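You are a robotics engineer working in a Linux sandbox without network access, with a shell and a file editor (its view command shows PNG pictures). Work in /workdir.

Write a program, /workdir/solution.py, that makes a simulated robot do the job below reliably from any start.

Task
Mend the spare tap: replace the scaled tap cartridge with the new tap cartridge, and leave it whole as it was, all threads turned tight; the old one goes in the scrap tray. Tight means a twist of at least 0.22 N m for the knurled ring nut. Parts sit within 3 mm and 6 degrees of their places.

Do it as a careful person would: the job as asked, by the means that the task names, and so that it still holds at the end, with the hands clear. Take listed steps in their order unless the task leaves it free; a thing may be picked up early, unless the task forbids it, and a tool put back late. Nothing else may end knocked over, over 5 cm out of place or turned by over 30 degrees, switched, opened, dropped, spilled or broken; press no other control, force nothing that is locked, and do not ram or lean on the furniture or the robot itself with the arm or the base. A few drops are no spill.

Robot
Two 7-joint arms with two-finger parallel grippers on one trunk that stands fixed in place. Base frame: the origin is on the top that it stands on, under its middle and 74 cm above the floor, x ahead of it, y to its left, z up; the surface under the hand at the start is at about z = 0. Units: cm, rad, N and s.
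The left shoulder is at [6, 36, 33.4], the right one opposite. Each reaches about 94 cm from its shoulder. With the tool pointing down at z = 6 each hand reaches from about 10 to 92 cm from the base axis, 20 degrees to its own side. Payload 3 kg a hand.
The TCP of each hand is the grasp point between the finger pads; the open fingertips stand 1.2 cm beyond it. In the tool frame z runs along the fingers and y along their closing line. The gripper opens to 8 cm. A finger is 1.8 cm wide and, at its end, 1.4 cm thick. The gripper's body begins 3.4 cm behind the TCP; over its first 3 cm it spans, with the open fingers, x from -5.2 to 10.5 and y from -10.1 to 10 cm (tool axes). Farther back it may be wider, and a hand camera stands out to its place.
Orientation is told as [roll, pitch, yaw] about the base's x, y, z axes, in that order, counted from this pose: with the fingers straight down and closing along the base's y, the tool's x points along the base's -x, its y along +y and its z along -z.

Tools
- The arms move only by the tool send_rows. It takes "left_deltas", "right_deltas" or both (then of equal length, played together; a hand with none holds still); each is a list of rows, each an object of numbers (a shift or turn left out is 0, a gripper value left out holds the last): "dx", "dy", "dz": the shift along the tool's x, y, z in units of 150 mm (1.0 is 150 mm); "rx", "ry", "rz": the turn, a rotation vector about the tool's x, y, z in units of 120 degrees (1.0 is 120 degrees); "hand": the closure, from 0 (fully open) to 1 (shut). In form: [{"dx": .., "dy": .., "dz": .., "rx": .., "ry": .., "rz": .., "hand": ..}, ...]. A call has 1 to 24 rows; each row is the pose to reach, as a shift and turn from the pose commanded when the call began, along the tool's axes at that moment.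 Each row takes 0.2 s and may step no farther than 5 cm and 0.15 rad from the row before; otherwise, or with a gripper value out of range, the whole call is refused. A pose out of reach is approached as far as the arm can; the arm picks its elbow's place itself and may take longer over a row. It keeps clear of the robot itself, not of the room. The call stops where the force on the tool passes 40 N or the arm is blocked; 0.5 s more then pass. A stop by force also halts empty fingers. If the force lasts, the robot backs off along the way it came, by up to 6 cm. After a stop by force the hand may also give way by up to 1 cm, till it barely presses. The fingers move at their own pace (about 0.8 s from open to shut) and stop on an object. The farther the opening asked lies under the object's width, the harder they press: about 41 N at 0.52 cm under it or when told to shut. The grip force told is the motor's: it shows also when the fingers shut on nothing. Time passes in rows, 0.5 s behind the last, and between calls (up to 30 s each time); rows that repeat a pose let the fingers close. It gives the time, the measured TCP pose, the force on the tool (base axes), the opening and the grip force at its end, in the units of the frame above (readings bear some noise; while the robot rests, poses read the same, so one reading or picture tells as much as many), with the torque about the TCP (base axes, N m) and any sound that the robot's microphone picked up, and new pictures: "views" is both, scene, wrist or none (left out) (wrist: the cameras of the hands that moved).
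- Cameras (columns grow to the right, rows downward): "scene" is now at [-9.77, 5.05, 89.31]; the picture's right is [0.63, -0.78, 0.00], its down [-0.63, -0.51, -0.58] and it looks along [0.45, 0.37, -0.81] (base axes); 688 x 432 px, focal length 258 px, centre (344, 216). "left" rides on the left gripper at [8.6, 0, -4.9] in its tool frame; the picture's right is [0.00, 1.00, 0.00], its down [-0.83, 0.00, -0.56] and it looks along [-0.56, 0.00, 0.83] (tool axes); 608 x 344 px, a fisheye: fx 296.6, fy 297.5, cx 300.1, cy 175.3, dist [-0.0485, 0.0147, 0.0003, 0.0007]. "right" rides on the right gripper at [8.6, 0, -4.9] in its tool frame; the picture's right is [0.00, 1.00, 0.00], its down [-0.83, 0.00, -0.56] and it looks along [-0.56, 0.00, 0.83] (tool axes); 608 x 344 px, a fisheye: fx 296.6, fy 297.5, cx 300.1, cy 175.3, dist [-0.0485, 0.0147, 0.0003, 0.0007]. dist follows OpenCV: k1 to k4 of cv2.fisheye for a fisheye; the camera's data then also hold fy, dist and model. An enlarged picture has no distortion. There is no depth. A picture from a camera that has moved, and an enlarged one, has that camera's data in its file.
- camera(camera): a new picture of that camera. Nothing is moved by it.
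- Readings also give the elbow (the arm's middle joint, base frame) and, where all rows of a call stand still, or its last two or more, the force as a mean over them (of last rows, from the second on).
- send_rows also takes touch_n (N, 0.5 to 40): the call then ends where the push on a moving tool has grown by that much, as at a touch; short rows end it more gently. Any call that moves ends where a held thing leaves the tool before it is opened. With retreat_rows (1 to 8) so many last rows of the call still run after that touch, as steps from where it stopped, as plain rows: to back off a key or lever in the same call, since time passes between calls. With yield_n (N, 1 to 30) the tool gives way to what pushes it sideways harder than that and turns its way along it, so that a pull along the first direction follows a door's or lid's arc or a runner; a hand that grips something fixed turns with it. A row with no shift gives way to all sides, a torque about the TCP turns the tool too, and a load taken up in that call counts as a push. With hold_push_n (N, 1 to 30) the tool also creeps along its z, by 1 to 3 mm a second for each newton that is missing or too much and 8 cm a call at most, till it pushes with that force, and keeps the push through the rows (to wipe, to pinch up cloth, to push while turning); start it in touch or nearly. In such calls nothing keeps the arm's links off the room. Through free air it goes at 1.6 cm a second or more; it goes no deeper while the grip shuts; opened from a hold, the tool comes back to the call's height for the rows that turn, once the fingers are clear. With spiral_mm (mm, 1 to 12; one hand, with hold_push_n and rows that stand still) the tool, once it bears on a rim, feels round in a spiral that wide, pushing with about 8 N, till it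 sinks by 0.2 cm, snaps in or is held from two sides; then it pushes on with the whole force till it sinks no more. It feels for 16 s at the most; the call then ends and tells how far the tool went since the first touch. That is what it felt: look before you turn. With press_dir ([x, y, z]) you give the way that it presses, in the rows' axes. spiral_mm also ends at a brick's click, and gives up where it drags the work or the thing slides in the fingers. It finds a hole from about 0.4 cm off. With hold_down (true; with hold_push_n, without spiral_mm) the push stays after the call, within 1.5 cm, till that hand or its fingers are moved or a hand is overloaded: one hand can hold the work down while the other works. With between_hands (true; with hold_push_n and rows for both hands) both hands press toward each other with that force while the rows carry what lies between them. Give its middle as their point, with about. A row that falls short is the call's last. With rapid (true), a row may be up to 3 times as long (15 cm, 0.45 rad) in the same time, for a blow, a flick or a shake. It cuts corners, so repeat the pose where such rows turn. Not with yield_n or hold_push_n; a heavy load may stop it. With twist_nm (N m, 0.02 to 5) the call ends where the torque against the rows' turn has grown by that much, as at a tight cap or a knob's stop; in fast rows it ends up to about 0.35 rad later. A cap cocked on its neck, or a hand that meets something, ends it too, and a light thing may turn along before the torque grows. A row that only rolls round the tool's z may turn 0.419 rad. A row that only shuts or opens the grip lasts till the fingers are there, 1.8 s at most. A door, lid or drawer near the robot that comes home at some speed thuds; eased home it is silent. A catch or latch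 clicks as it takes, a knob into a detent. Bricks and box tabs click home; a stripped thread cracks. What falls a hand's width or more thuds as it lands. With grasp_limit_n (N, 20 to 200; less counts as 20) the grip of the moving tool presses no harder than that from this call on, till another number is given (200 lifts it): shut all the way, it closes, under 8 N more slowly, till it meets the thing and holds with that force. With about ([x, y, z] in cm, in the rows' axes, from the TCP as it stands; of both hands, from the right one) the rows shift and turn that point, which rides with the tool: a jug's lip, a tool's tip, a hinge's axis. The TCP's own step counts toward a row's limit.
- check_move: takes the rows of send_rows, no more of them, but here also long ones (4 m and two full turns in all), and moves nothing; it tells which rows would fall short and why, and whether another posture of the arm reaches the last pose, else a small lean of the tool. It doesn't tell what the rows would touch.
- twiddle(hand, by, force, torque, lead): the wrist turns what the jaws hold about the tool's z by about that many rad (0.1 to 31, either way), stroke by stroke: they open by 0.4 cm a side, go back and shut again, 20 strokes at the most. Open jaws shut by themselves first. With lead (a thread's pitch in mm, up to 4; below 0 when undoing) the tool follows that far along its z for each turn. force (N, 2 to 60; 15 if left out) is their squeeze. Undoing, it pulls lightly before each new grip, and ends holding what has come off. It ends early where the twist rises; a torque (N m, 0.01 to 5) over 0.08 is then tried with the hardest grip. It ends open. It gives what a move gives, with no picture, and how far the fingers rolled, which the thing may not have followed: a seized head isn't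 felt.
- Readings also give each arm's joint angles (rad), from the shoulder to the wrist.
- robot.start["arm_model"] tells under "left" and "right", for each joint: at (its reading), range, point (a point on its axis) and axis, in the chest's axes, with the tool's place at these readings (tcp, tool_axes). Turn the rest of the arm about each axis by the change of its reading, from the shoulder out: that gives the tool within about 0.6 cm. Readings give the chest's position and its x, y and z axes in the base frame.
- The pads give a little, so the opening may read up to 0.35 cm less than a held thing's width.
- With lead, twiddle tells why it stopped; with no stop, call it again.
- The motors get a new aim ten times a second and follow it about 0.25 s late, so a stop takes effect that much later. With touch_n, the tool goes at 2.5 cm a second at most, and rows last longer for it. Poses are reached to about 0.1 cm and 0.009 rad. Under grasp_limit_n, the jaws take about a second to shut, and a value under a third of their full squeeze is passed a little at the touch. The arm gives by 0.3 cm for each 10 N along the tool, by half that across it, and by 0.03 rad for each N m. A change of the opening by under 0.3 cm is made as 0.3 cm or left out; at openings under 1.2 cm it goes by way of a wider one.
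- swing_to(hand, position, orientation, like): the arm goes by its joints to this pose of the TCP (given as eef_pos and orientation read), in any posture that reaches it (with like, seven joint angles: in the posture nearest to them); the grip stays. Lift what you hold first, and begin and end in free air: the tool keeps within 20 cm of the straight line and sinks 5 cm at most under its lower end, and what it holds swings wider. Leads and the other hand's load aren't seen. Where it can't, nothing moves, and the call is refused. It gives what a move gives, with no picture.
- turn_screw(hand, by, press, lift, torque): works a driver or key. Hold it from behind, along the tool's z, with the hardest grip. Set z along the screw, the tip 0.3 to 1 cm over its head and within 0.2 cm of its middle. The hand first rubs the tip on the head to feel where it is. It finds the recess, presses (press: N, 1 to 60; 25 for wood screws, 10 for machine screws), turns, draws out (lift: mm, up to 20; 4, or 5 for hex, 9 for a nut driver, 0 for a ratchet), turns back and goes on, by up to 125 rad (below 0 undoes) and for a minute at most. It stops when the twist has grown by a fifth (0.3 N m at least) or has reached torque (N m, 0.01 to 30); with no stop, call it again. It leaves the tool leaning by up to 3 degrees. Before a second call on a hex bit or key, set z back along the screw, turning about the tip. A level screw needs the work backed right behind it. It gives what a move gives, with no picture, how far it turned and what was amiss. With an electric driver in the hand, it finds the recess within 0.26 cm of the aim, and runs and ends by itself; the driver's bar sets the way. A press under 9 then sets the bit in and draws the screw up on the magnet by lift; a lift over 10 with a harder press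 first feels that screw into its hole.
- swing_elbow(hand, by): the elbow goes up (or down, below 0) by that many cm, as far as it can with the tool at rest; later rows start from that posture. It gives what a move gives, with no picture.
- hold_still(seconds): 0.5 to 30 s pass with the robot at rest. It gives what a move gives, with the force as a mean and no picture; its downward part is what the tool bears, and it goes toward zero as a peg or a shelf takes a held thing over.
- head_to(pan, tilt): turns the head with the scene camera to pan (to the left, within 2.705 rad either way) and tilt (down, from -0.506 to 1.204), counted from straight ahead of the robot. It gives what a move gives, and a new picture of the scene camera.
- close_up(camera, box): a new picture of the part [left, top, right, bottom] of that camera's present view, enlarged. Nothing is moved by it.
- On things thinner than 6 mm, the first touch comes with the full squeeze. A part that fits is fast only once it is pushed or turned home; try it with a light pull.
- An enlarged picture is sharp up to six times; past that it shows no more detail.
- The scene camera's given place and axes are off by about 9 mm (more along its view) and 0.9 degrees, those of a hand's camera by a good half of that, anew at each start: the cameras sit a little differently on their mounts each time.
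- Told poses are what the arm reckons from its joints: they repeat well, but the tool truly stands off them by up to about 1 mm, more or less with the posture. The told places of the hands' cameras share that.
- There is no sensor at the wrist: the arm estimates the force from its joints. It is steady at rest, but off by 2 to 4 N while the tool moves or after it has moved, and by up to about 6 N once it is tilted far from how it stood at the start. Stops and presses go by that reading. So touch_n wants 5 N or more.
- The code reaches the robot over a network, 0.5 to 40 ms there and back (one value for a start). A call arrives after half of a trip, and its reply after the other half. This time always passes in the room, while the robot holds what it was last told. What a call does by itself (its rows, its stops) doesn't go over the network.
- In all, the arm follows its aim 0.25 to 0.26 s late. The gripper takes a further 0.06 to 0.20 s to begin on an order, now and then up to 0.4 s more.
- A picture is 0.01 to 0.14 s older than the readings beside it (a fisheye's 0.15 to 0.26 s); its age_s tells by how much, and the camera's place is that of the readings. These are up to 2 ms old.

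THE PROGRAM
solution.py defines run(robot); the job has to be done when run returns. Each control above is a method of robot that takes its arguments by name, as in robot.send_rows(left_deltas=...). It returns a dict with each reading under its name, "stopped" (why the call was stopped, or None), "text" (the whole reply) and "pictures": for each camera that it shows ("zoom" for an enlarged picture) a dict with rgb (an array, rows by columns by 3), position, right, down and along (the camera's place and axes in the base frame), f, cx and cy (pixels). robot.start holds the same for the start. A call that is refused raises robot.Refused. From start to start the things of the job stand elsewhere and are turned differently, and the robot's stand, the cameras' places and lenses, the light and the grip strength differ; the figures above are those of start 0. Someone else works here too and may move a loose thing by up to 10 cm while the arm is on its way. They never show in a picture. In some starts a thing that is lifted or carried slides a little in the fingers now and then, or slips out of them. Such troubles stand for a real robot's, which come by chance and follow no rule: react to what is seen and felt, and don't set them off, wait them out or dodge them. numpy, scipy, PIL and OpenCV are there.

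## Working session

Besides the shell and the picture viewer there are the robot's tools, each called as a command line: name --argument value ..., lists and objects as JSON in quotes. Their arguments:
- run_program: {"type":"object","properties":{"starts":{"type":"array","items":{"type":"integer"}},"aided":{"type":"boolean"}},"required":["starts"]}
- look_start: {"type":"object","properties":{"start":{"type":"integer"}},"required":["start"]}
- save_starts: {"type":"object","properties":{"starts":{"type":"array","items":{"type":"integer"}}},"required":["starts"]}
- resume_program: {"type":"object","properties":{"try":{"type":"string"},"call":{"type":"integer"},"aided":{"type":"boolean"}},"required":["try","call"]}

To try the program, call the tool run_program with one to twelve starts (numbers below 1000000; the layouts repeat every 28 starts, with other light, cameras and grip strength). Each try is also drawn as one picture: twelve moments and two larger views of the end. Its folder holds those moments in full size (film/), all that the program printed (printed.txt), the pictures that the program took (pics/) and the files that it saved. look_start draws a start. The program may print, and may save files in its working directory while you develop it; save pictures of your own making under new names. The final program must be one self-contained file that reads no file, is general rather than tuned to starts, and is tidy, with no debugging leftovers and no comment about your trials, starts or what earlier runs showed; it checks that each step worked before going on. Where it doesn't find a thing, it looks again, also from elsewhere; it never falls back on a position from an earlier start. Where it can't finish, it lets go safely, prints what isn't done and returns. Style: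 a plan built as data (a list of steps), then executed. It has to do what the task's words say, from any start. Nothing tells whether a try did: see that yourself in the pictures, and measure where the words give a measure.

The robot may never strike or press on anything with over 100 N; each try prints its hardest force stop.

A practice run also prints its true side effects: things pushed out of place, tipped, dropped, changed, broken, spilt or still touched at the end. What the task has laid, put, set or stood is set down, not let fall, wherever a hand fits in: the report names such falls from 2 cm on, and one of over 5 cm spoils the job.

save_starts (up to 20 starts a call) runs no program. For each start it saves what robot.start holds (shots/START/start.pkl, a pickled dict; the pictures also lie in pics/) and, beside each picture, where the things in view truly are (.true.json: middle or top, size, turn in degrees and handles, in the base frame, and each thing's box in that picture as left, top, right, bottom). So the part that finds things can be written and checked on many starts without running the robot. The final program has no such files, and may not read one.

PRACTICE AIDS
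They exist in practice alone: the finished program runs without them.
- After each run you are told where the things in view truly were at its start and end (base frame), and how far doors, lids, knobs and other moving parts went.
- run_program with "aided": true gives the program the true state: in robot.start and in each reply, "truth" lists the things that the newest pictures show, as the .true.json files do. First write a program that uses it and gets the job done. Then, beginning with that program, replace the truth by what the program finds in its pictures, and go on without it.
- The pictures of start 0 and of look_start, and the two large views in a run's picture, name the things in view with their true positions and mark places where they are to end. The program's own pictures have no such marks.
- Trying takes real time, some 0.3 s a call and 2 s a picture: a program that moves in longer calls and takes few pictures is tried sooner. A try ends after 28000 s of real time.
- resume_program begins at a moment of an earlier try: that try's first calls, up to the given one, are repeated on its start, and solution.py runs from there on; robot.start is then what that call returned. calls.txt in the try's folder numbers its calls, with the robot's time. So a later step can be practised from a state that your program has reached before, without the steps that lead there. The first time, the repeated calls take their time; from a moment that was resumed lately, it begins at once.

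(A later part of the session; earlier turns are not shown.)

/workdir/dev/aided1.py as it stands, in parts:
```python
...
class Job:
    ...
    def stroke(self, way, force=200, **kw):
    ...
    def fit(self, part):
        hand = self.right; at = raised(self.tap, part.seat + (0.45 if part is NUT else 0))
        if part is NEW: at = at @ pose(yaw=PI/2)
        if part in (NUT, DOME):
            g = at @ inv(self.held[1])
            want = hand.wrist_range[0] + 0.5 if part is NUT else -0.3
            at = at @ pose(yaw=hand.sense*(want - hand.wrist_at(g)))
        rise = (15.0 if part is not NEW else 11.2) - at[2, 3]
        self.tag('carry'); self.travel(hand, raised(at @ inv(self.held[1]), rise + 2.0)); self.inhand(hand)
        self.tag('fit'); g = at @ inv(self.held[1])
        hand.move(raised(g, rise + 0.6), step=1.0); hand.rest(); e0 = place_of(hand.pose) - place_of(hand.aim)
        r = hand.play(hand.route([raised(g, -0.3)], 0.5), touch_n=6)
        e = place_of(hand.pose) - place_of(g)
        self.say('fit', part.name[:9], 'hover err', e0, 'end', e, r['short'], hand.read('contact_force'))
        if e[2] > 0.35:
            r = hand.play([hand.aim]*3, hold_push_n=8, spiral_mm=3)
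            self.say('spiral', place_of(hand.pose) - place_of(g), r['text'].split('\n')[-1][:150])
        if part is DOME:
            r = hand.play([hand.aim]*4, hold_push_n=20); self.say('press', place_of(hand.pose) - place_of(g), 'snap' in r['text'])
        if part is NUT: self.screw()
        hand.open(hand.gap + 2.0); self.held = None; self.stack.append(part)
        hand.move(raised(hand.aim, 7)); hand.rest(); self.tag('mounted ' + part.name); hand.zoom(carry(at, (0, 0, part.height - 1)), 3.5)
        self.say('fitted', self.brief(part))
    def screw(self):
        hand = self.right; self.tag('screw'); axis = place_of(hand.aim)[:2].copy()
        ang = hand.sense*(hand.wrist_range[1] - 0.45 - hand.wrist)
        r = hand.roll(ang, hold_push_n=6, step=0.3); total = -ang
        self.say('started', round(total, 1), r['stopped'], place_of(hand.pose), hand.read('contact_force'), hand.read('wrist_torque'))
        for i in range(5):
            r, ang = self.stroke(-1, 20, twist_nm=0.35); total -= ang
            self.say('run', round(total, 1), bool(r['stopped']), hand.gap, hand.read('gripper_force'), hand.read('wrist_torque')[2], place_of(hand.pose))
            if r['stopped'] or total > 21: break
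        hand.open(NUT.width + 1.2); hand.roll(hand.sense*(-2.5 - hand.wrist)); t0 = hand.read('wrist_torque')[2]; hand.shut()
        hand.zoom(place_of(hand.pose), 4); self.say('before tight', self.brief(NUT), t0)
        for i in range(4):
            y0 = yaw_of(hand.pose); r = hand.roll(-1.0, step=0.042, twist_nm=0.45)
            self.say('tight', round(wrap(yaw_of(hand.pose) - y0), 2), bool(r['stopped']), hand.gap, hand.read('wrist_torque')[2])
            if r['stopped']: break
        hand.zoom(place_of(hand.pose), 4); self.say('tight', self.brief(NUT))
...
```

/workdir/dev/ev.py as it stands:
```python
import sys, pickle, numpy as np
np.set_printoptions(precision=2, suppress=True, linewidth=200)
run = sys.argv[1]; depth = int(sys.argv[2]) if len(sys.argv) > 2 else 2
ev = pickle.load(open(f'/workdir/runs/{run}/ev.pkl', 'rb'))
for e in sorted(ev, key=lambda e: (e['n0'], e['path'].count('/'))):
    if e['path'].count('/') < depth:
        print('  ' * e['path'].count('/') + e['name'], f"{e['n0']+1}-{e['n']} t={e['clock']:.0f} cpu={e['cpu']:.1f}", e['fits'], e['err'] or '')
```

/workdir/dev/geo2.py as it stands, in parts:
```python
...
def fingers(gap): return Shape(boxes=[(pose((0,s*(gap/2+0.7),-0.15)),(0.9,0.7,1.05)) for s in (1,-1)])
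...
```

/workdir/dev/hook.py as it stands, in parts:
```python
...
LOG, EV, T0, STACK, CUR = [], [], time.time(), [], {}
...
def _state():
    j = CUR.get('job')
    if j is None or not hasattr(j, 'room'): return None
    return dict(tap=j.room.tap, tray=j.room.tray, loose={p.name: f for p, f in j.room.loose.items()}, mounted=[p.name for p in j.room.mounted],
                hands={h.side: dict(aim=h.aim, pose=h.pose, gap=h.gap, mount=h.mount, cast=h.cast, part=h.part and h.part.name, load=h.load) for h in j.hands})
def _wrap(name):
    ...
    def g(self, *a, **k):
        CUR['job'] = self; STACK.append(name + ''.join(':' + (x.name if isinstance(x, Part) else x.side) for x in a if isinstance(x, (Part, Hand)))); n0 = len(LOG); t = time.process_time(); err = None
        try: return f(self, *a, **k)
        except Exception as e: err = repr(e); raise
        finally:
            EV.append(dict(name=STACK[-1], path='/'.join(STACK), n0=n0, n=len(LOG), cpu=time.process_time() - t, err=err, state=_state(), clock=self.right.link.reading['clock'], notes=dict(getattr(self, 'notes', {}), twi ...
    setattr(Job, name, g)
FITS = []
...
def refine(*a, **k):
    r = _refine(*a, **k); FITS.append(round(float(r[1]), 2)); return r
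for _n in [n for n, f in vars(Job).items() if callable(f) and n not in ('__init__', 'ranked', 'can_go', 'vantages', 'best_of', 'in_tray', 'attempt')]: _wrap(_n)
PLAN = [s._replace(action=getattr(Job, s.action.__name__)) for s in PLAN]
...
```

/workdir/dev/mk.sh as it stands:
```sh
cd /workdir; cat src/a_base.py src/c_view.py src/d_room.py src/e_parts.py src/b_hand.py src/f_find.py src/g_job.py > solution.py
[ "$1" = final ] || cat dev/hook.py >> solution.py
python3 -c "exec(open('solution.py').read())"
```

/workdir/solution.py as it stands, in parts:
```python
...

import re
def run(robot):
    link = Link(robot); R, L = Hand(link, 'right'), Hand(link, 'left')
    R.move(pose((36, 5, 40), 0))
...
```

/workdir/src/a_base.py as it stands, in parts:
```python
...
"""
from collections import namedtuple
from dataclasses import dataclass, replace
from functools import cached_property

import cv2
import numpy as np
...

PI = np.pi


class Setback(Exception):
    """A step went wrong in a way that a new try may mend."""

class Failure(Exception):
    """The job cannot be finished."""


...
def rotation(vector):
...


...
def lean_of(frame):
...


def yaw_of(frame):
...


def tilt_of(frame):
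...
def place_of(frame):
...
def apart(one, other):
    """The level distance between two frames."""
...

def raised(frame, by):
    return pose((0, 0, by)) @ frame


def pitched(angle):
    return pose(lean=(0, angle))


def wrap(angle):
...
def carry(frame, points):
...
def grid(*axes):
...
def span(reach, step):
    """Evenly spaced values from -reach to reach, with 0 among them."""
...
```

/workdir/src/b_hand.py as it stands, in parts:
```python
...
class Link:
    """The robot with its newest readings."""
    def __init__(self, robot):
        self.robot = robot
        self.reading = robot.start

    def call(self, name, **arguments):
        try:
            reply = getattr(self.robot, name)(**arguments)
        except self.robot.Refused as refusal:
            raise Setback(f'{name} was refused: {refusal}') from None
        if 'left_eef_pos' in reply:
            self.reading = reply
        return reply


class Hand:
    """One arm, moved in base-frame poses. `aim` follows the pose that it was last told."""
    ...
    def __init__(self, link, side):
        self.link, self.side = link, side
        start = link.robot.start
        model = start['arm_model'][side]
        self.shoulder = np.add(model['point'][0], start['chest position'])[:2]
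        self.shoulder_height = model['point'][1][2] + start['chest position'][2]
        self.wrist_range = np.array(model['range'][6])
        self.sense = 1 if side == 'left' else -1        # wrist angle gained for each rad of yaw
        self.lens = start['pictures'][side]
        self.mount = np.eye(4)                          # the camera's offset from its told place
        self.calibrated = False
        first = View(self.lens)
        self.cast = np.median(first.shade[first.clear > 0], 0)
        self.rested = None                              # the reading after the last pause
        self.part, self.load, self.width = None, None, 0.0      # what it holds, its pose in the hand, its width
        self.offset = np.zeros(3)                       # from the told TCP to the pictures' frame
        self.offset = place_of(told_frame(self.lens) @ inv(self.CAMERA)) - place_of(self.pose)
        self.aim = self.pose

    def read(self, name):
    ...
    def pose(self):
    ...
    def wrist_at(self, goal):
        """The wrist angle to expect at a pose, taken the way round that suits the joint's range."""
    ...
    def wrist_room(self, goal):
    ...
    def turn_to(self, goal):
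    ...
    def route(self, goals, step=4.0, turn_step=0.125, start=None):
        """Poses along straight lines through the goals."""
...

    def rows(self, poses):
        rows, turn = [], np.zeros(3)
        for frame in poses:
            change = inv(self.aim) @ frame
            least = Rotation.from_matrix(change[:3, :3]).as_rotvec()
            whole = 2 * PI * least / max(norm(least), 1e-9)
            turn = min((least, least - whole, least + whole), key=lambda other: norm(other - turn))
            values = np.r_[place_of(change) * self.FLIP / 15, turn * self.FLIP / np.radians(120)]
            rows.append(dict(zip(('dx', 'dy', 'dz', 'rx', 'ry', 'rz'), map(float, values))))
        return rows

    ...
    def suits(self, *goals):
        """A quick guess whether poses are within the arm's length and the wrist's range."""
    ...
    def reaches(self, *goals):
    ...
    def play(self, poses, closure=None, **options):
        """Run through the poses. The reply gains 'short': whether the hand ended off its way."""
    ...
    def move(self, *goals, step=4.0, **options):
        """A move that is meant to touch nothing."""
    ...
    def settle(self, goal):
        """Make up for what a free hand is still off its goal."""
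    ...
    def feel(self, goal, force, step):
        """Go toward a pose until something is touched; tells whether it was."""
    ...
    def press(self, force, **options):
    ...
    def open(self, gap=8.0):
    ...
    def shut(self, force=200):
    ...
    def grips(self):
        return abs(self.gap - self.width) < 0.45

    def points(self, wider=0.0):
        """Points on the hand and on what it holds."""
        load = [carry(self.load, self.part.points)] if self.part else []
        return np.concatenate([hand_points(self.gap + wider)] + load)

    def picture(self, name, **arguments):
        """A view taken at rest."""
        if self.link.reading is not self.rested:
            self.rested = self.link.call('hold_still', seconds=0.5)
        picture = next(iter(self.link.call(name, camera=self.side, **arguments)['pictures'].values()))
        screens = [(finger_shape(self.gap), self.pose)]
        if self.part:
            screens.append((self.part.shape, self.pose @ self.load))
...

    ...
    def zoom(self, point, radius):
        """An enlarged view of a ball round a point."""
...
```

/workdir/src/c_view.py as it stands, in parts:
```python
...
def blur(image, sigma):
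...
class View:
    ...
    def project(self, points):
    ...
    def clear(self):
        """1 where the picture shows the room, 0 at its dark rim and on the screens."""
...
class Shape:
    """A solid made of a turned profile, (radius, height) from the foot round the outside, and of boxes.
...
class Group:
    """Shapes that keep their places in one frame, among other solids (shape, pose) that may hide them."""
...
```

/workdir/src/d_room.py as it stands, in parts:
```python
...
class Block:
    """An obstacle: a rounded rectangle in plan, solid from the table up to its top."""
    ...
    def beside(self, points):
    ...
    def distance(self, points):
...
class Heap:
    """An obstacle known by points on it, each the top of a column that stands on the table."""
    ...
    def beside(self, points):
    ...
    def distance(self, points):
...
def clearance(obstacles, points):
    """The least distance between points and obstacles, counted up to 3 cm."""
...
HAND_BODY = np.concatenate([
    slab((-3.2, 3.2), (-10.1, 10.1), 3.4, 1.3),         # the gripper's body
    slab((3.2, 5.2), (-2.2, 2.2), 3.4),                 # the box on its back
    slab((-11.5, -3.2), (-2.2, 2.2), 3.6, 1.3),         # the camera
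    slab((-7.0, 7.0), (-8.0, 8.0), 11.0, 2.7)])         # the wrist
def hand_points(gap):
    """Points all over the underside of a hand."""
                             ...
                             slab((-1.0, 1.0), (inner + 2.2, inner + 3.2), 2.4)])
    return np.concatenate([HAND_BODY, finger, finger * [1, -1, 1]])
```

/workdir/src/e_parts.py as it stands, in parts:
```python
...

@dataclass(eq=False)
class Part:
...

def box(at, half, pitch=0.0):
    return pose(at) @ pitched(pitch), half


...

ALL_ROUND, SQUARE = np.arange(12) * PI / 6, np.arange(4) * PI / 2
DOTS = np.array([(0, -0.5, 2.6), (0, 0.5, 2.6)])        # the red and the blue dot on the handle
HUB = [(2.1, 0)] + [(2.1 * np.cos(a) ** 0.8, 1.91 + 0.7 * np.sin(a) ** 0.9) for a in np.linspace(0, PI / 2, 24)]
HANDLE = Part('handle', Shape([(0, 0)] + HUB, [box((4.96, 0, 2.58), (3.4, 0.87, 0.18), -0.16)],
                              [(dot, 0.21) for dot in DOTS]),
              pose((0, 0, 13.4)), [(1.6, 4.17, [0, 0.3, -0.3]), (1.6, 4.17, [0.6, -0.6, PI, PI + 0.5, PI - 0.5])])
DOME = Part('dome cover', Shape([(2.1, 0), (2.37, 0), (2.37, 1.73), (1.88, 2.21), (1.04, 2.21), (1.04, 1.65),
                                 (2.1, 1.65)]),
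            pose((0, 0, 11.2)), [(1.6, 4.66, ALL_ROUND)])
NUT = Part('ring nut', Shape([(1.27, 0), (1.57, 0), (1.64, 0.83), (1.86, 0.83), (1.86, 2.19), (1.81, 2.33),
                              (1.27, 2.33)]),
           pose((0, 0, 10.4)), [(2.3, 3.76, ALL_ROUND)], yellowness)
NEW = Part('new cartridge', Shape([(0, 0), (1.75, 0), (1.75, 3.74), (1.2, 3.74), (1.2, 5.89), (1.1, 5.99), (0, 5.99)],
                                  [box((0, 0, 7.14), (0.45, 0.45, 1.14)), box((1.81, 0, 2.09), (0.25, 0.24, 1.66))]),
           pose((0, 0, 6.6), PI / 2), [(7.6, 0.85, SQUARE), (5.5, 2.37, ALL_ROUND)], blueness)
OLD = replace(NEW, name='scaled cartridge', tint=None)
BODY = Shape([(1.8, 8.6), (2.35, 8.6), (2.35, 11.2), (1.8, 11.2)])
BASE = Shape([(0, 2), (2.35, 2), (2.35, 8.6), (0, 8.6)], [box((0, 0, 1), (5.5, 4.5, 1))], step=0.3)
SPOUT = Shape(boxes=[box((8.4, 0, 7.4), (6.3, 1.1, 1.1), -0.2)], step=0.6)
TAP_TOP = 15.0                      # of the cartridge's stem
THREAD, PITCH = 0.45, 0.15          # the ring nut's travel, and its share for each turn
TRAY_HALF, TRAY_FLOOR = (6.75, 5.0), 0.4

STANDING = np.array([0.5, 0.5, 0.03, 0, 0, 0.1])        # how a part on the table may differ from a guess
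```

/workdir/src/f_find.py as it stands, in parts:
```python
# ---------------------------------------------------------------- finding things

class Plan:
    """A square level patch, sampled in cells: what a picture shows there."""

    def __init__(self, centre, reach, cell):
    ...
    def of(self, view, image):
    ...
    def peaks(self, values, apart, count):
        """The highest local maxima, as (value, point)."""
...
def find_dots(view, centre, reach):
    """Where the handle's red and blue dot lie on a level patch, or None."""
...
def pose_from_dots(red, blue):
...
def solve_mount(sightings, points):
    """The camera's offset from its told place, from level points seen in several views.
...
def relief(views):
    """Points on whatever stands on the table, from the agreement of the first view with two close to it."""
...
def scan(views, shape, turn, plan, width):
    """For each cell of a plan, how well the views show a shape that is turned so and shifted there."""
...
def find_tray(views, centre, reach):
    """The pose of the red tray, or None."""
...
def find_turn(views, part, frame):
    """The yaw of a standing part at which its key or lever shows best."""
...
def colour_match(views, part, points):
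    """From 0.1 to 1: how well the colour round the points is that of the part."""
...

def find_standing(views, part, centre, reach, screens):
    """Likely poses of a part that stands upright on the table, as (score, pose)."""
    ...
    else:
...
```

View /workdir/pics/a.png

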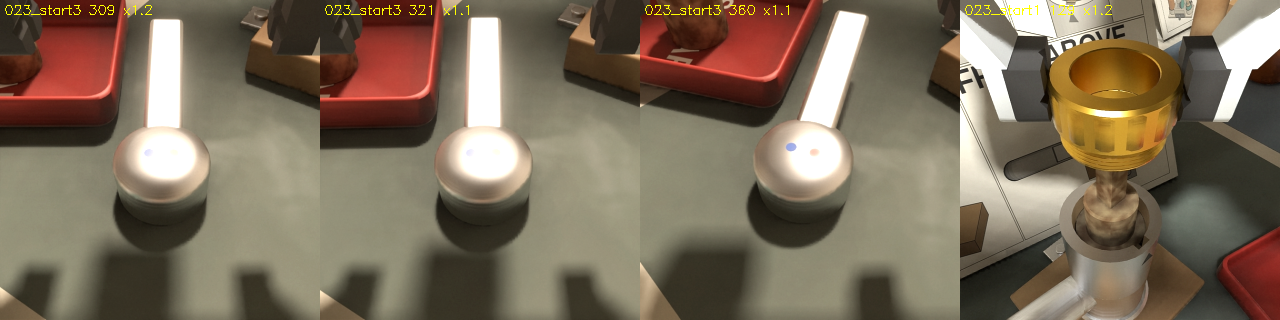

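```bash
cd /workdir && cp -r src /tmp/src_v1 && python3 - <<'E'
def sub(f,a,b):
    s=open(f).read(); assert s.count(a)==1,(f,a,s.count(a)); open(f,'w').write(s.replace(a,b))
sub('src/a_base.py',"PI = np.pi\n","PI = np.pi\nUP = np.array([0.0, 0.0, 1.0])\n")
sub('src/a_base.py','''def raised(frame, by):
    return pose((0, 0, by)) @ frame
''','''def raised(frame, by):
    return pose((0, 0, by)) @ frame


def backed(frame, by):
    """A hand's pose, drawn back along its own axis."""
    return frame @ pose((0, 0, by))
''')
# room
sub('src/d_room.py','''    return np.concatenate([HAND_BODY, finger, finger * [1, -1, 1]])
''','''    return np.concatenate([HAND_BODY, finger, finger * [1, -1, 1]])


def hand_bulk(gap):
    """Points all through a hand."""
    return np.concatenate([hand_points(gap)] + [HAND_BODY + rise * UP for rise in (1.5, 3, 4.5, 6)])
''')
s=open('src/e_parts.py').read()
a,b=s.index('@dataclass'),s.index('def box(')
s=s[:a]+'''Grip = namedtuple('Grip', 'height width yaws along', defaults=[None, 0.0])      # without yaws: all round
Grasp = namedtuple('Grasp', 'frame width cost')         # frame: the hand's pose in the part's frame


@dataclass(eq=False)
class Part:
    name: str
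    shape: Shape
    seat: np.ndarray        # its pose in the tap's frame
    grips: list             # the first serves for mounting
    tint: object = None     # a measure of its colour

    def __post_init__(self):
        self.keyed = bool(self.shape.boxes)
        self.round = Shape(self.shape.profile)
        self.points = self.shape.creases[0][::3]
        self.height = self.points[:, 2].max()
        self.radius, length = self.shape.profile.max(0)
        self.middle = UP * length / 2
        self.rests = [pose()] + [pose((0, 0, self.radius), yaw) @ pitched(PI / 2) @ pose(-self.middle)
                                 for yaw in np.arange(16) * PI / 8]
        if length < 2 * self.radius:
            self.rests.append(pose((0, 0, length)) @ pitched(PI))

    def limit(self, freedom):
        """A freedom of movement, without the yaw if that does not show."""
        return np.array(freedom) * [1, 1, 1, 1, 1, self.keyed]

    def among(self, screens):
        return Group([(self.shape, np.eye(4))], screens)

    def grasps(self, up=UP, leans=(0,)):
        """The grasps that come from about one direction, and in which only the finger pads meet the part."""
        for rank, grip in enumerate(self.grips):
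            for number, yaw in enumerate(grip.yaws or np.arctan2(up[1], up[0]) + ALL_ROUND):
                line = pose((grip.along, 0, grip.height), yaw)
                ahead, _, above = up @ line[:3, :3]
                for lean in leans:
                    frame = line @ pitched(np.arctan2(ahead, above) + lean)
                    x, y, z = carry(inv(frame), self.points).T
                    struck = (z > 3.1) | ((np.abs(x) < 1.15) & (z > -1.35) & (np.abs(y) > grip.width / 2 + 0.35))
                    if up @ frame[:3, 2] > 0.7 and not struck.any():
                        yield Grasp(frame, grip.width, rank + 3 * abs(lean) + 0.1 * number * bool(grip.yaws))

    def square_grasps(self):
        """The grasps along its axis in which it is taken off the tap and put on."""
        return [grasp for grasp in self.grasps() if grasp.cost < 1]

    def stands_with(self, grasp):
        """Whether a hand that holds it so can stand it upright on the table."""
        return tilt_of(grasp.frame) < 0.6 and carry(grasp.frame, hand_points(grasp.width + 2))[:, 2].min() > 0.1

    def partners(self, held):
        """The grasps in which a second hand can take it from a first one, and stand it upright."""
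        first = cKDTree(carry(held.frame, hand_bulk(held.width)))
        for grasp in self.grasps(leans=(0, 0.4)):
            bulk = hand_bulk(grasp.width + 1.4)
            if self.stands_with(grasp) and all(first.query(carry(backed(grasp.frame, by), bulk))[0].min() > 1.0
                                               for by in (0, 1.5, 3)):
                yield grasp


'''+s[b:]
s=s.replace("ALL_ROUND, SQUARE = np.arange(12) * PI / 6, np.arange(4) * PI / 2\n","ALL_ROUND = np.arange(12) * PI / 6\n")
s=s.replace("""              pose((0, 0, 13.4)), [(1.6, 4.17, [0, 0.3, -0.3]), (1.6, 4.17, [0.6, -0.6, PI, PI + 0.5, PI - 0.5])])""",
"""              pose((0, 0, 13.4)),
              [Grip(1.6, 4.17, [0, 0.3, -0.3]), Grip(1.6, 4.17), Grip(0.8, 4.17), Grip(2.7, 1.74, [0, PI], along=5.5)])""")
s=s.replace("[(1.6, 4.66, ALL_ROUND)])","[Grip(1.6, 4.66), Grip(0.65, 4.66)])")
s=s.replace("[(2.3, 3.76, ALL_ROUND)], yellowness)","[Grip(2.3, 3.76), Grip(1.5, 3.76), Grip(0.8, 3.76)], yellowness)")
s=s.replace("""pose((0, 0, 6.6), PI / 2), [(7.6, 0.85, SQUARE), (5.5, 2.37, ALL_ROUND)], blueness)""",
"""pose((0, 0, 6.6), PI / 2), [Grip(7.6, 0.85, [0, PI / 2, PI, -PI / 2]), Grip(5.5, 2.37), Grip(1.9, 3.55)],
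           blueness)""")
s=s.replace("""
STANDING = np.array([0.5, 0.5, 0.03, 0, 0, 0.1])        # how a part on the table may differ from a guess
""","""
RESTING = (0.5, 0.5, 0.03, 0, 0, 0.1)           # how a part that was put down may differ from a guess
FALLEN = (0.5, 0.5, 0.4, 0.15, 0.15, 0.15)      # and one that fell
""")
open('src/e_parts.py','w').write(s)

# finder
s=open('src/f_find.py').read()
a=s.index('def find_standing')
s=s[:a]+'''def fit_part(views, part, frame, freedom, screens, turn=True):
    """A part's pose from a rough guess, as (score, pose). With turn, its turn about its own axis is found anew."""
    def fit(shape, start):
        return refine(views, Group([(shape, np.eye(4))], screens), start, freedom, pose(carry(start, part.middle)))

    if part.keyed and turn:
        frame, score = fit(part.round, frame)
        frame = find_turn(views, part, frame) if score > 0.12 else frame
    frame, score = fit(part.shape, frame)
    return score * colour_match(views, part, carry(frame, [part.middle]))[0] ** 0.5, frame


def guess_part(views, room, part, centre, reach, rests):
    """Rough poses at which a part may rest near a point, the likeliest first."""
    plan = Plan(centre * [1, 1, 0], reach, 0.3)
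    plan.points[..., 2] = room.ground(plan.points)
    middles = plan.points + 1.5 * UP
    vacant = np.min([thing.distance(middles) for thing in room.obstacles(part, tray=False)], 0) > 0.9
    weight = colour_match(views, part, middles) * vacant
    guesses = [(score, pose(place) @ rest) for rest in rests
               for score, place in plan.peaks(scan(views, part.round, rest, plan, 0.18) * weight, 2, 3)]
    return [frame for _, frame in sorted(guesses, key=lambda guess: -guess[0])]


def best_fit(fits):
    """The pose with the best score, or None if that is too poor to be believed."""
    return max([(SEEN, None), *fits], key=lambda fit: fit[0])[1]
'''
s=s.replace('''# ---------------------------------------------------------------- finding things
''','''# ---------------------------------------------------------------- finding things

SEEN = 0.17         # the least score of a fit that is believed

''')
open('src/f_find.py','w').write(s)

h='src/b_hand.py'
sub(h,'''        self.reading = robot.start

''','''        self.reading = robot.start
        self.heard = ''

''')
sub(h,'''            self.reading = reply
''','''            self.reading = reply
        self.heard += ' '.join(re.findall(r'heard: .*', reply['text']))
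''')
sub('src/a_base.py',"from collections import namedtuple\n","import re\nfrom collections import namedtuple\n")
sub(h,'''    def rows(self, poses):''','''    def raise_elbow(self):
        """Bring an elbow that has drifted aside, toward the walls, back over the arm."""
        x, y = self.read('elbow')[:2] - self.shoulder
        bearing = self.bearing(self.aim)
        if abs(y * np.cos(bearing) - x * np.sin(bearing)) > 8 and tilt_of(self.aim) < 0.6:
            self.link.call('swing_elbow', hand=self.side, by=15)

    def swing(self, goal, posture):
        """Go to a pose by the joints, ending near a posture."""
        angles = Rotation.from_matrix(goal[:3, :3]).as_euler('xyz')
        self.link.call('swing_to', hand=self.side, position=(place_of(goal) - self.offset).tolist(),
                       orientation=angles.tolist(), like=list(posture))
        self.aim = self.pose

    def rows(self, poses):''')
sub(h,'''        return abs(self.gap - self.width) < 0.45
''','''        return abs(self.gap - self.width) < 0.45

    @property
    def grasp(self):
        return Grasp(inv(self.load), self.width, 0)
''')
E
cat > src/g_job.py <<'E'


# ---------------------------------------------------------------- what is known of the table

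class Room:
    def __init__(self, hands):
        self.tap = self.tray = self.plan = self.bare = None
        self.mounted = [OLD, NUT, DOME, HANDLE]
        self.loose = {}                                 # the poses of the parts that are about on the table
        self.lost = {}                                  # where parts that have to be searched for were last
        self.fixtures = [Block(pose((*hand.shoulder, 0)), (0, 0), 9.0, 30.0) for hand in hands]
        self.fixtures.append(Block(pose((-5, 0, 0)), (0, 0), 10.0, 30.0))           # the head's post

    def places(self):
        return {**{part: self.tap @ part.seat for part in self.mounted}, **self.loose}

    def solids(self, without=None):
        """The (shape, pose) of all that may hide a part."""
        return ([(shape, self.tap) for shape in (BODY, BASE, SPOUT)]
                + [(part.shape, frame) for part, frame in self.places().items() if part is not without])

    def stack(self):
        """The top of the tap, as it stands now."""
        return Group([(BODY, np.eye(4))] + [(part.shape, part.seat) for part in self.mounted], [(SPOUT, self.tap)])

    def obstacles(self, without=None, tray=True):
        tap = [Block(self.tap, BASE_HALF, 0, 2.1), Block(self.tap, (1.1, 6.8), 0, 0.9),
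               Block(self.tap, (0, 0), 2.4, 11.2), Block(self.tap @ pose((7, 0, 0)), (6.7, 0), 1.15, 9.9)]
        parts = [Heap(carry(frame, part.points), 0.1) for part, frame in self.places().items() if part is not without]
        if tray and self.tray is not None:
            parts += [Block(self.tray @ pose((*(side * np.array(TRAY_HALF) * axis), 0)), TRAY_HALF * (1 - axis), 0.3, 2.3)
                      for axis in np.eye(2) for side in (1, -1)]
        return tap + self.fixtures + parts

    def in_tray(self, points, margin=0.0):
        return self.tray is not None and Block(self.tray, TRAY_HALF, 0, 0).beside(points) < -margin

    def ground(self, points):
        """The height of what a part would rest on."""
        return np.where(Block(self.tap, BASE_HALF, 0, 0).beside(points) < 0, 2.0, TRAY_FLOOR * self.in_tray(points))

    def chart(self, triples):
        """Note what else stands about, and where the table is bare."""
        points = np.concatenate([relief(triple) for triple in triples])
        known = np.any([(thing.beside(points) < 2.0) & (points[:, 2] < thing.top + 3) for thing in self.obstacles()], 0)
        if not known.all():
            self.fixtures.append(Heap(points[~known], 0.3))
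        self.plan = Plan(place_of(self.tap), 36, 0.5)
        busy = [self.plan.of(view, blur(np.abs(view.detail), 1.5)) + 1 - self.plan.of(view, view.clear)
                for triple in triples for view in triple]
        bare = (np.min(busy, 0) < 0.018) & np.logical_not(self.in_tray(self.plan.points))
        self.bare = cv2.distanceTransform(np.uint8(bare), cv2.DIST_L2, 5) * self.plan.cell

    def way(self, hand, goal):
        """The lowest way to a goal that keeps the hand and its load clear of everything."""
        obstacles, points = self.obstacles(), hand.points()
        start, end = place_of(hand.aim)[2], place_of(goal)[2]
        for level in np.arange(min(start, end), 46, 1.5):
            up, over = raised(hand.aim, max(level - start, 0)), raised(goal, max(level - end, 0))
            poses = [up] + hand.route([over], 2.0, 0.2, start=up)
            if all(clearance(obstacles, carry(frame, points)) > 1.8 for frame in poses):
                break
        return [frame for frame, rise in ((up, level - start), (over, level - end)) if rise > 0] + [goal]


# ---------------------------------------------------------------- getting about

class Mover:
    REST = {'left': pose((30, 66, 50)), 'right': pose((50, -10, 42), 0.4)}
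    TUCKED = (0.42, -0.97, -0.78, 2.12, -0.63, 1.78, -0.3)      # the left arm, with its shoulder out of the way
    HOVER = 8.0

    def __init__(self, robot):
        self.link = Link(robot)
        self.hands = self.right, self.left = Hand(self.link, 'right'), Hand(self.link, 'left')
        self.room = Room(self.hands)
        self.setbacks = 0                               # in the present step
        self.dice = np.random.default_rng(0)

    def other(self, hand):
        return self.left if hand is self.right else self.right

    def ranked(self, options):
        """Options (cost, ...) with the cheapest first; after a setback the order is shaken, to try something else."""
        return sorted(options, key=lambda option: option[0] + self.dice.normal(0, 0.3 * self.setbacks))

    def can_go(self, hand, *goals):
        return hand.suits(*goals) and hand.reaches(*self.room.way(hand, goals[0]), *goals[1:])

    def travel(self, hand, goal):
        hand.raise_elbow()
        hand.move(*self.room.way(hand, goal))

    def withdraw(self, hand):
        rest = self.REST[hand.side]
        if apart(hand.aim, rest) > 1:
            self.travel(hand, rest)
            if hand is self.left:
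                hand.swing(rest, self.TUCKED)

    def vantages(self, hand, point, distance):
        """Move the hand's camera to one place after another from which it looks at a point."""
        taken = []
        while True:
            obstacles, options = self.room.obstacles(), []
            for yaw, pitch in grid(ALL_ROUND, (0.0, 0.3)):
                goal = pose(point, yaw) @ pitched(pitch)
                goal = goal @ pose(-place_of(hand.CAMERA) - distance * hand.CAMERA[:3, 2])
                fresh = all(abs(wrap(yaw - other)) > 1.2 for other in taken)
                if fresh and hand.suits(goal) and clearance(obstacles, carry(goal, hand.points())) > 2:
                    options.append((0.3 * hand.turn_to(goal) + abs(pitch - 0.2), goal))
            goal = next((goal for _, goal in self.ranked(options)[:10] if self.can_go(hand, goal)), None)
            if goal is None:
                return
            self.travel(hand, goal)
            taken.append(yaw_of(goal))
            yield goal


# ---------------------------------------------------------------- looking

class Looker(Mover):
    def survey(self):
        """Find the tap, the tray, the new cartridge and all that is in the way."""
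        room, hand = self.room, self.right
        for each in self.hands:
            each.open()
            each.play(each.route([raised(each.aim, max(43 - place_of(each.aim)[2], 0))]))
        self.left.swing(self.REST['left'], self.TUCKED)
        triples = [self.overview(24, 7, 0, 0.3)]
        for station in ((24, 27, 0, 0.3), (33, 20, 0.5, 0.5), (20, 18, 0, 0.1)):
            triples.append(self.overview(*station))
            if self.find_tap(triples[-2][:2] + triples[-1]):
                break
        else:
            raise Setback('the tap was not found')
        self.calibrate_on_dots()
        triples.append(self.overview(32, 44, 4.1, 0.55))
        views = [view for triple in triples for view in triple]
        for view in views:
            view.frame = view.told @ hand.mount
        room.tray = find_tray(views, place_of(room.tap), 35)
        found = best_fit(fit_part(views[::2], NEW, guess, RESTING, room.solids())
                         for guess in guess_part(views[::2], room, NEW, place_of(room.tap), 36, NEW.rests[:1]))
        if found is not None:
            room.loose[NEW] = found
        room.chart(triples)
        if room.tray is None:
            self.search_tray(hand, place_of(room.tap), 35)
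        if found is None:
            room.lost[NEW] = place_of(room.tap)
            self.search(NEW)

    def overview(self, x, y, yaw, pitch):
        """Three views from high up, a few cm apart."""
        hand, views = self.right, []
        for dx, dy in ((0, -6.5), (5, -3), (0, 0)):
            eye = pose((x + dx, y + dy, 46), yaw) @ pitched(pitch)
            hand.raise_elbow()
            hand.move(eye @ pose(-place_of(hand.CAMERA)))
            views.append(hand.view())
        return views[::-1]

    def find_tap(self, views):
        plan = Plan((36, 22, 0), 28, 0.5)
        column = Shape([(0, 2), (2.35, 2), (2.35, 13), (1.9, 13.4)] + [(radius, 13.4 + z) for radius, z in HUB])
        for _, foot in plan.peaks(scan(views, column, np.eye(4), plan, 0.3), 3, 5):
            top = foot + carry(HANDLE.seat, DOTS.mean(0))
            dots = find_dots(self.right.zoom(top, 6), top, 3)
            if dots is not None:
                self.room.tap = pose_from_dots(*dots) @ inv(HANDLE.seat)
                return True
        return False

    def calibrate_on_dots(self):
        """Learn how the right camera sits, from the handle's dots seen from several sides."""
        room, hand = self.room, self.right
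        dots = carry(room.tap @ HANDLE.seat, DOTS)
        top, views, sightings = dots.mean(0), [], []
        for aside, height, yaw in ((0, 12, 0), (-3, 5, 0), (0, 6, PI / 2), (-3, 5, PI), (0, 12, PI),
                                   (0, 8, 2.4), (-3, 12, PI / 2), (0, 8, 0.8), (0, 8, -0.5)):
            hand.move(pose(top + [0, aside, height], yaw))
            views.append(hand.zoom(top, 0.7 * height))
            seen = find_dots(views[-1], top, 3)
            if seen is not None:
                sightings.append((views[-1], views[-1].project(seen)))
            if len(sightings) == 5:
                break
        hand.mount, dots, misfit = solve_mount(sightings, dots)
        if len(sightings) < 4 or misfit > 0.05:
            raise Setback("the handle's dots were not seen well from all sides")
        hand.calibrated = True
        for view in views:
            view.frame = view.told @ hand.mount
        room.tap = pose_from_dots(*dots) @ inv(HANDLE.seat)
        whole = Group([(BASE, np.eye(4)), (BODY, np.eye(4)), (DOME.shape, DOME.seat)],
                      [(SPOUT, room.tap), (HANDLE.shape, room.tap @ HANDLE.seat)])
        room.tap = refine(views, whole, room.tap, (0.3, 0.3, 0, 0, 0, 0.05))[0]
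        hand.move(pose(top + 13 * UP, yaw_of(hand.aim)))

    def calibrate_on_tap(self, hand):
        """Learn how a camera sits, from its view of the tap, whose place is known."""
        room = self.room
        whole = Group(room.stack().members + [(BASE, np.eye(4))], [(SPOUT, room.tap)])
        for _ in self.vantages(hand, carry(room.tap, 9 * UP), 23):
            view = hand.zoom(carry(room.tap, 9 * UP), 9)
            plan = Plan(place_of(room.tap), 2, 0.2)
            foot = plan.points.reshape(-1, 3)[scan([view], whole, pose(yaw=yaw_of(room.tap)), plan, 0.2).argmax()]
            seen, score = refine([view], whole, pose(foot, yaw_of(room.tap)), (0.6, 0.6, 0.9, 0.009, 0.009, 0.009),
                                 view.frame, reach=0.45)
            if score > SEEN:
                hand.mount, hand.calibrated = inv(view.told) @ room.tap @ inv(seen) @ view.frame, True
                return
        raise Setback(f'the {hand.side} camera did not find the tap')

    def engage(self, hand):
        """Give the table to one hand."""
        self.withdraw(self.other(hand))
        if not hand.calibrated:
            self.calibrate_on_tap(hand)

    def sight_tap(self, hand):
        """Renew the tap's axis from where the hand is."""
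        room = self.room
        view = hand.zoom(carry(room.tap, 13 * UP), 3.8)
        frame, score = refine([view], room.stack(), room.tap, (0.15, 0.15, 0, 0, 0, 0), reach=0.15)
        if score > SEEN and apart(frame, room.tap) < 0.3:
            room.tap = frame

    def sight_part(self, hand, part):
        """The pose of a loose part, seen from where the hand is; None if it is no longer near its place."""
        room, known = self.room, self.room.loose[part]
        middle = carry(known, part.middle)
        views, solids = [hand.zoom(middle, 6.5 if part.keyed else 4.5)], room.solids(part)
        rest = pose(-middle * [1, 1, 0] - room.ground(middle) * UP) @ known
        fits = [fit_part(views, part, guess, RESTING, solids) for guess in guess_part(views, room, part, middle, 2.5, [rest])]
        return best_fit(fits + [fit_part(views, part, known, RESTING, solids, turn=False)])

    def locate(self, hand, part):
        """Renew a loose part's pose, by a search if need be."""
        room, frame = self.room, self.sight_part(hand, part)
        if frame is None:
            room.lost[part] = place_of(room.loose.pop(part))
            self.search(part)
        else:
            room.loose[part] = frame

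    def search(self, part):
        """Look for a lost part from several sides, near its last place at first and then farther off."""
        room, hand = self.room, self.right
        self.engage(hand)
        for shift in ((0, 0), (-14, 0), (0, -18), (0, 18), (-14, -18), (-14, 18), (14, 0)):
            centre = room.lost[part] * [1, 1, 0] + [*shift, 0]
            views = [hand.zoom(centre + 4 * UP, 17) for _ in islice(self.vantages(hand, centre + 4 * UP, 31), 3)]
            frame = self.find_fallen(views, part, centre) if len(views) > 1 else None
            if frame is not None:
                room.loose[part] = frame
                del room.lost[part]
                return
        raise Failure(f'the {part.name} was not found')

    def find_fallen(self, views, part, centre):
        """A part may stand, lie, be upside down, or have dropped onto the tap."""
        room = self.room
        guesses = guess_part(views, room, part, centre, 13, part.rests)[:10]
        if part is not OLD or NEW not in room.mounted:
            guesses += [raised(room.tap, height) for height in np.arange(part.seat[2, 3], TAP_TOP + 0.4, 0.7)]
        frame = best_fit(fit_part(views, part, guess, FALLEN, room.solids(part)) for guess in guesses)
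        if frame is not None and tilt_of(frame) < 0.12 and abs(frame[2, 3] - room.ground(place_of(frame))) < 0.35:
            frame = pose((*place_of(frame)[:2], room.ground(place_of(frame))), yaw_of(frame))
        return frame

    def search_tray(self, hand, centre, reach):
        views = []
        for _ in self.vantages(hand, centre * [1, 1, 0], 32):
            views.append(hand.view())
            tray = find_tray(views, centre, reach)
            if tray is not None:
                self.room.tray = tray
                return
        raise Failure('the scrap tray was not found')

    def sight_load(self, hand):
        """Renew the pose of a part in the fingers, where it may have slid."""
        part, frame = hand.part, hand.pose
        view = hand.zoom(carry(frame @ hand.load, UP * part.height / 2), 4.2)
        view.screens = view.screens[:1]
        freedom, fits = (0.3, 0.1, 0.3, 0.01, 0.05, 0.02 * part.keyed), []
        for x, z, pitch in sorted(grid([0, -0.6, 0.6], [0, -0.6, -1.2], [0, -0.2, 0.2]), key=norm):
            start = frame @ pose((x, 0, z), lean=(0, pitch)) @ hand.load
            fits.append(refine([view], part.shape, start, freedom, frame)[::-1])
            if fits[-1][0] > 0.3:
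                break
        if best_fit(fits) is None:
            raise Misheld(f'the {part.name} does not sit in the fingers as it should')
        hand.load = inv(frame) @ best_fit(fits)


# ---------------------------------------------------------------- picking up and setting down

class Handler(Looker):
    MEETING = np.array([36.0, 10.0, 38.0])              # where one hand passes a part to the other

    def choose_grasp(self, hand, part, square):
        """The best grasp within the hand's reach, or None. A square one is fit for mounting."""
        room, options = self.room, []
        frame, obstacles = room.places()[part], room.fixtures if part in room.mounted else room.obstacles(part)
        for grasp in part.square_grasps() if square else part.grasps(frame[2, :3], span(0.75, 0.25)):
            goal, points = frame @ grasp.frame, hand_points(grasp.width + 1.6)
            if tilt_of(goal) > 0.8 or not hand.suits(goal) or carry(goal, points)[:, 2].min() < 0.2 + room.ground(place_of(goal)):
                continue
            if square and part.keyed and not hand.suits(room.tap @ part.seat @ grasp.frame):
                continue
            space = min(clearance(obstacles, carry(backed(goal, by), points)) for by in (0, 2, 4))
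            if space > 0.3:
                options.append((grasp.cost + 0.15 * hand.turn_to(goal) - min(space, 2), grasp))
        useful = (grasp for _, grasp in self.ranked(options) if part.stands_with(grasp) or any(part.partners(grasp)))
        for grasp in islice(useful, 12):
            goal = frame @ grasp.frame
            if self.can_go(hand, backed(goal, self.HOVER), goal, raised(goal, 5)):
                return grasp
        return None

    def approach(self, hand, part, square):
        """Hover over a part, following it if it is moved. Gives the grasp, or None if this hand has none."""
        room = self.room
        for _ in range(4):
            grasp, frame = self.choose_grasp(hand, part, square), room.places()[part]
            if grasp is None:
                return None
            self.travel(hand, backed(frame @ grasp.frame, self.HOVER))
            there = hand.aim
            if part in room.mounted:
                self.sight_tap(hand)
            else:
                self.locate(hand, part)
            change = inv(frame) @ room.places()[part]
            if hand.aim is there and norm(place_of(change)) < 0.5 and tilt_of(change) < 0.15:
                if not part.keyed:
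                    return grasp._replace(frame=pose(yaw=-yaw_of(change)) @ grasp.frame)
                if abs(yaw_of(change)) < 0.15:
                    return grasp
        raise Setback(f'the {part.name} does not stay in one place')

    def pick(self, hand, part, square):
        """Grip a part and lift it. False if this hand has no grasp for it."""
        room = self.room
        self.engage(hand)
        grasp = self.approach(hand, part, square)
        if grasp is None:
            return False
        frame = room.places()[part]
        goal = frame @ grasp.frame
        hand.width = grasp.width
        hand.open(grasp.width + 1.6)
        hand.settle(backed(goal, self.HOVER))
        hand.move(backed(goal, 1.0), step=1.0, touch_n=9)
        hand.settle(backed(goal, 1.0))
        if part in room.loose:
            seen = self.sight_part(hand, part)
            if seen is None or apart(seen, frame) > 0.6:
                raise Setback(f'the {part.name} has been moved')
        hand.move(goal, step=0.3, touch_n=9)
        hand.shut()
        if not hand.grips():
            raise Setback(f'the fingers missed the {part.name}')
        if part in room.mounted:
            self.lift_off(hand, part)
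        else:
            del room.loose[part]
            hand.part, hand.load = part, inv(hand.pose) @ frame
            hand.move(raised(hand.aim, 2.0), step=1.0, touch_n=20)
        return True

    def lift_off(self, hand, part):
        """Draw a gripped part off the tap."""
        room = self.room
        rise = self.unscrew(hand) if part is NUT else 0.0
        hand.part, hand.load = part, pose(-UP * part.grips[0].height, yaw_of(inv(hand.aim) @ room.tap @ part.seat))
        if hand.feel(raised(hand.aim, 0.8), 32, 0.2):
            hand.part = None
            raise Setback(f'the {part.name} does not come off')
        room.mounted.remove(part)
        hand.move(raised(hand.aim, part.entry - rise), step=1.0, touch_n=20)

    def regrip_nut(self, hand, rise, wrist, force):
        """Open, turn the wrist back to this angle and take the nut again, square on the tap's axis."""
        hand.open(hand.width + 1.4)
        hand.roll(hand.sense * (wrist - hand.wrist))
        hand.settle(pose(carry(self.room.tap @ NUT.seat, UP * (NUT.grips[0].height + rise)), yaw_of(hand.aim)))
        hand.shut(force)
        if not hand.grips():
            raise Setback('the fingers missed the ring nut')

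    def unscrew(self, hand):
        """Turn the nut until a light pull lifts it; gives how high it then is over its seat."""
        low, high = hand.stroke
        rise = 0.0
        for _ in range(9):
            self.regrip_nut(hand, rise, high, 200)
            start = hand.aim
            if rise > THREAD - 0.01:
                if not hand.feel(raised(start, 0.7), 12, 0.15):
                    return rise + 0.7
                hand.move(start)
            gain = min(PITCH * (high - low) / (2 * PI), THREAD - rise)
            if hand.roll(high - low, gain)['short']:
                raise Setback('the ring nut does not turn')
            rise += gain
        raise Setback('the ring nut does not come off')

    def hold(self, hand, part):
        """Get a part square into one hand; if it is ill placed for that, first stand it in a better place."""
        room = self.room
        for _ in range(3):
            if part in room.lost:
                self.search(part)
            holder = next((each for each in self.hands if each.part is part), None)
            if holder is None and self.pick(hand, part, True):
                return
            if holder is None and part in room.loose:
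                if tilt_of(room.loose[part]) > 0.3 and not self.left.calibrated:
                    self.engage(self.left)
                holder = next((each for each in self.hands if self.pick(each, part, False)), None)
            if holder is None:
                raise Setback(f'no hand can get at the {part.name}')
            self.set_aside(holder, hand)
        raise Setback(f'the {part.name} could not be taken squarely')

    def choose_meeting(self, giver, taker):
        """The giver's pose and the taker's grasp for passing a part, with the hands leaning toward each other."""
        options = []
        for grasp in giver.part.partners(giver.grasp):
            other = giver.load @ grasp.frame
            across = Rotation.align_vectors([(0, taker.sense, 0)], [other[:3, 2] - UP])[0].as_matrix()
            for roll in ALL_ROUND:
                frame = pose(self.MEETING)
                frame[:3, :3] = rotation([0, roll, 0]) @ across
                goals = {giver: frame, taker: frame @ other}
                if all(tilt_of(goal) < 1.65 and hand.suits(goal) for hand, goal in goals.items()):
                    strain = sum(2 * tilt_of(goal) - min(hand.wrist_room(goal), 2) for hand, goal in goals.items())
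                    options.append((0.5 * grasp.cost + strain, goals, grasp))
        for _, goals, grasp in self.ranked(options)[:12]:
            if all(hand.reaches(*self.room.way(hand, self.standby(hand, goal)), backed(goal, self.HOVER), goal)
                   for hand, goal in goals.items()):
                return goals[giver], grasp
        raise Misheld(f'the {giver.part.name} cannot be passed to the other hand')

    def standby(self, hand, goal):
        return pose(self.MEETING + [0, 20 * hand.sense, 0], yaw_of(goal))

    def hand_over(self, giver):
        """Turn a fallen part upright by passing it to the other hand, which is given back."""
        part, taker = giver.part, self.other(giver)
        meeting, grasp = self.choose_meeting(giver, taker)
        self.travel(giver, self.standby(giver, meeting))
        taker.open(grasp.width + 1.4)
        self.travel(taker, self.standby(taker, meeting @ giver.load @ grasp.frame))
        giver.move(meeting)
        giver.settle(meeting)
        self.sight_load(giver)
        goal = giver.pose @ giver.load @ grasp.frame
        taker.move(backed(goal, self.HOVER))
        taker.settle(backed(goal, self.HOVER))
        taker.move(goal, step=0.5, touch_n=10)
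        taker.width = grasp.width
        taker.shut(20)
        if not taker.grips():
            raise Setback(f'the {taker.side} fingers missed the {part.name}')
        giver.open(giver.gap + 1.4)
        taker.part, taker.load = part, inv(grasp.frame)
        taker.shut()
        for hand in (giver, taker):
            hand.move(backed(hand.aim, self.HOVER), step=1.0)
            hand.move(self.standby(hand, hand.aim))
        self.withdraw(giver)
        self.sight_load(taker)
        return taker

    def choose_spot(self, hand, taker):
        """A pose on the bare table for the held part, with room all round, where the taker reaches it."""
        room, part = self.room, hand.part
        obstacles = room.obstacles() + [Block(room.tray, (0, 0), 3.0, 8.8)]
        cells, bare = room.plan.points[::3, ::3].reshape(-1, 3), room.bare[::3, ::3].ravel()
        handy = (bare > 2.2) & (cells[:, 0] > 12.5) & (cells[:, 0] < place_of(room.tap)[0] + 5)
        cells, bare = cells[handy], bare[handy]
        free = np.min([thing.beside(cells) - (5 if thing.top > 5 else 0) for thing in obstacles], 0)
        stretch = np.array([[each.stretch(pose(cell)) for each in (hand, taker)] for cell in cells])
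        costs = (0.12 * norm(cells - place_of(room.tap), axis=1) - 0.8 * np.minimum(free, 6) - np.minimum(bare, 3.5)
                 + 40 * np.maximum(np.abs(stretch - 0.68) - 0.2, 0).max(1) + 0.4 * np.maximum(16 - cells[:, 0], 0))
        points, checks = hand.points(2.0), 0
        for _, cell in self.ranked(zip(costs, cells))[:200]:
            options = []
            for yaw in ALL_ROUND:
                spot = pose(cell, yaw)
                goal = spot @ inv(hand.load)
                if hand.suits(goal) and hand.wrist_room(goal) > 0.7:
                    foot = min(thing.beside(carry(spot, part.points)).min() for thing in obstacles)
                    space = min(clearance(obstacles, carry(goal, points)), foot)
                    if space > 1.2:
                        options.append((0.25 * hand.turn_to(goal) - space - 0.2 * min(foot, 6), spot, goal))
            for _, spot, goal in self.ranked(options)[:2]:
                if self.can_go(hand, raised(goal, 3), goal, backed(goal, self.HOVER)):
                    return spot
                checks += 1
            if checks > 24:
                break
        raise Setback(f'there is no room for the {part.name}')

    def set_down(self, hand, spot):
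        """Lower the held part until it stands, let go, and see where it is."""
        part = hand.part
        self.sight_load(hand)
        goal = spot @ inv(hand.load)
        hand.move(raised(goal, 0.6), step=1.0, touch_n=8)
        for _ in range(2):
            touched = hand.feel(raised(goal, -0.6), 6, 0.12)
            over = place_of(hand.pose)[2] - place_of(goal)[2]
            if over < 0.3:
                break
        if not touched or over > 0.45:
            raise Setback(f'the {part.name} did not come to stand')
        self.room.loose[part] = pose((*place_of(hand.pose @ hand.load)[:2], place_of(spot)[2]), yaw_of(spot))
        hand.open(hand.gap + 2.0)
        hand.move(backed(hand.aim, self.HOVER), step=2.0)
        self.locate(hand, part)

    def set_aside(self, hand, taker):
        self.sight_load(hand)
        if not hand.part.stands_with(hand.grasp):
            hand = self.hand_over(hand)
        spot = self.choose_spot(hand, taker)
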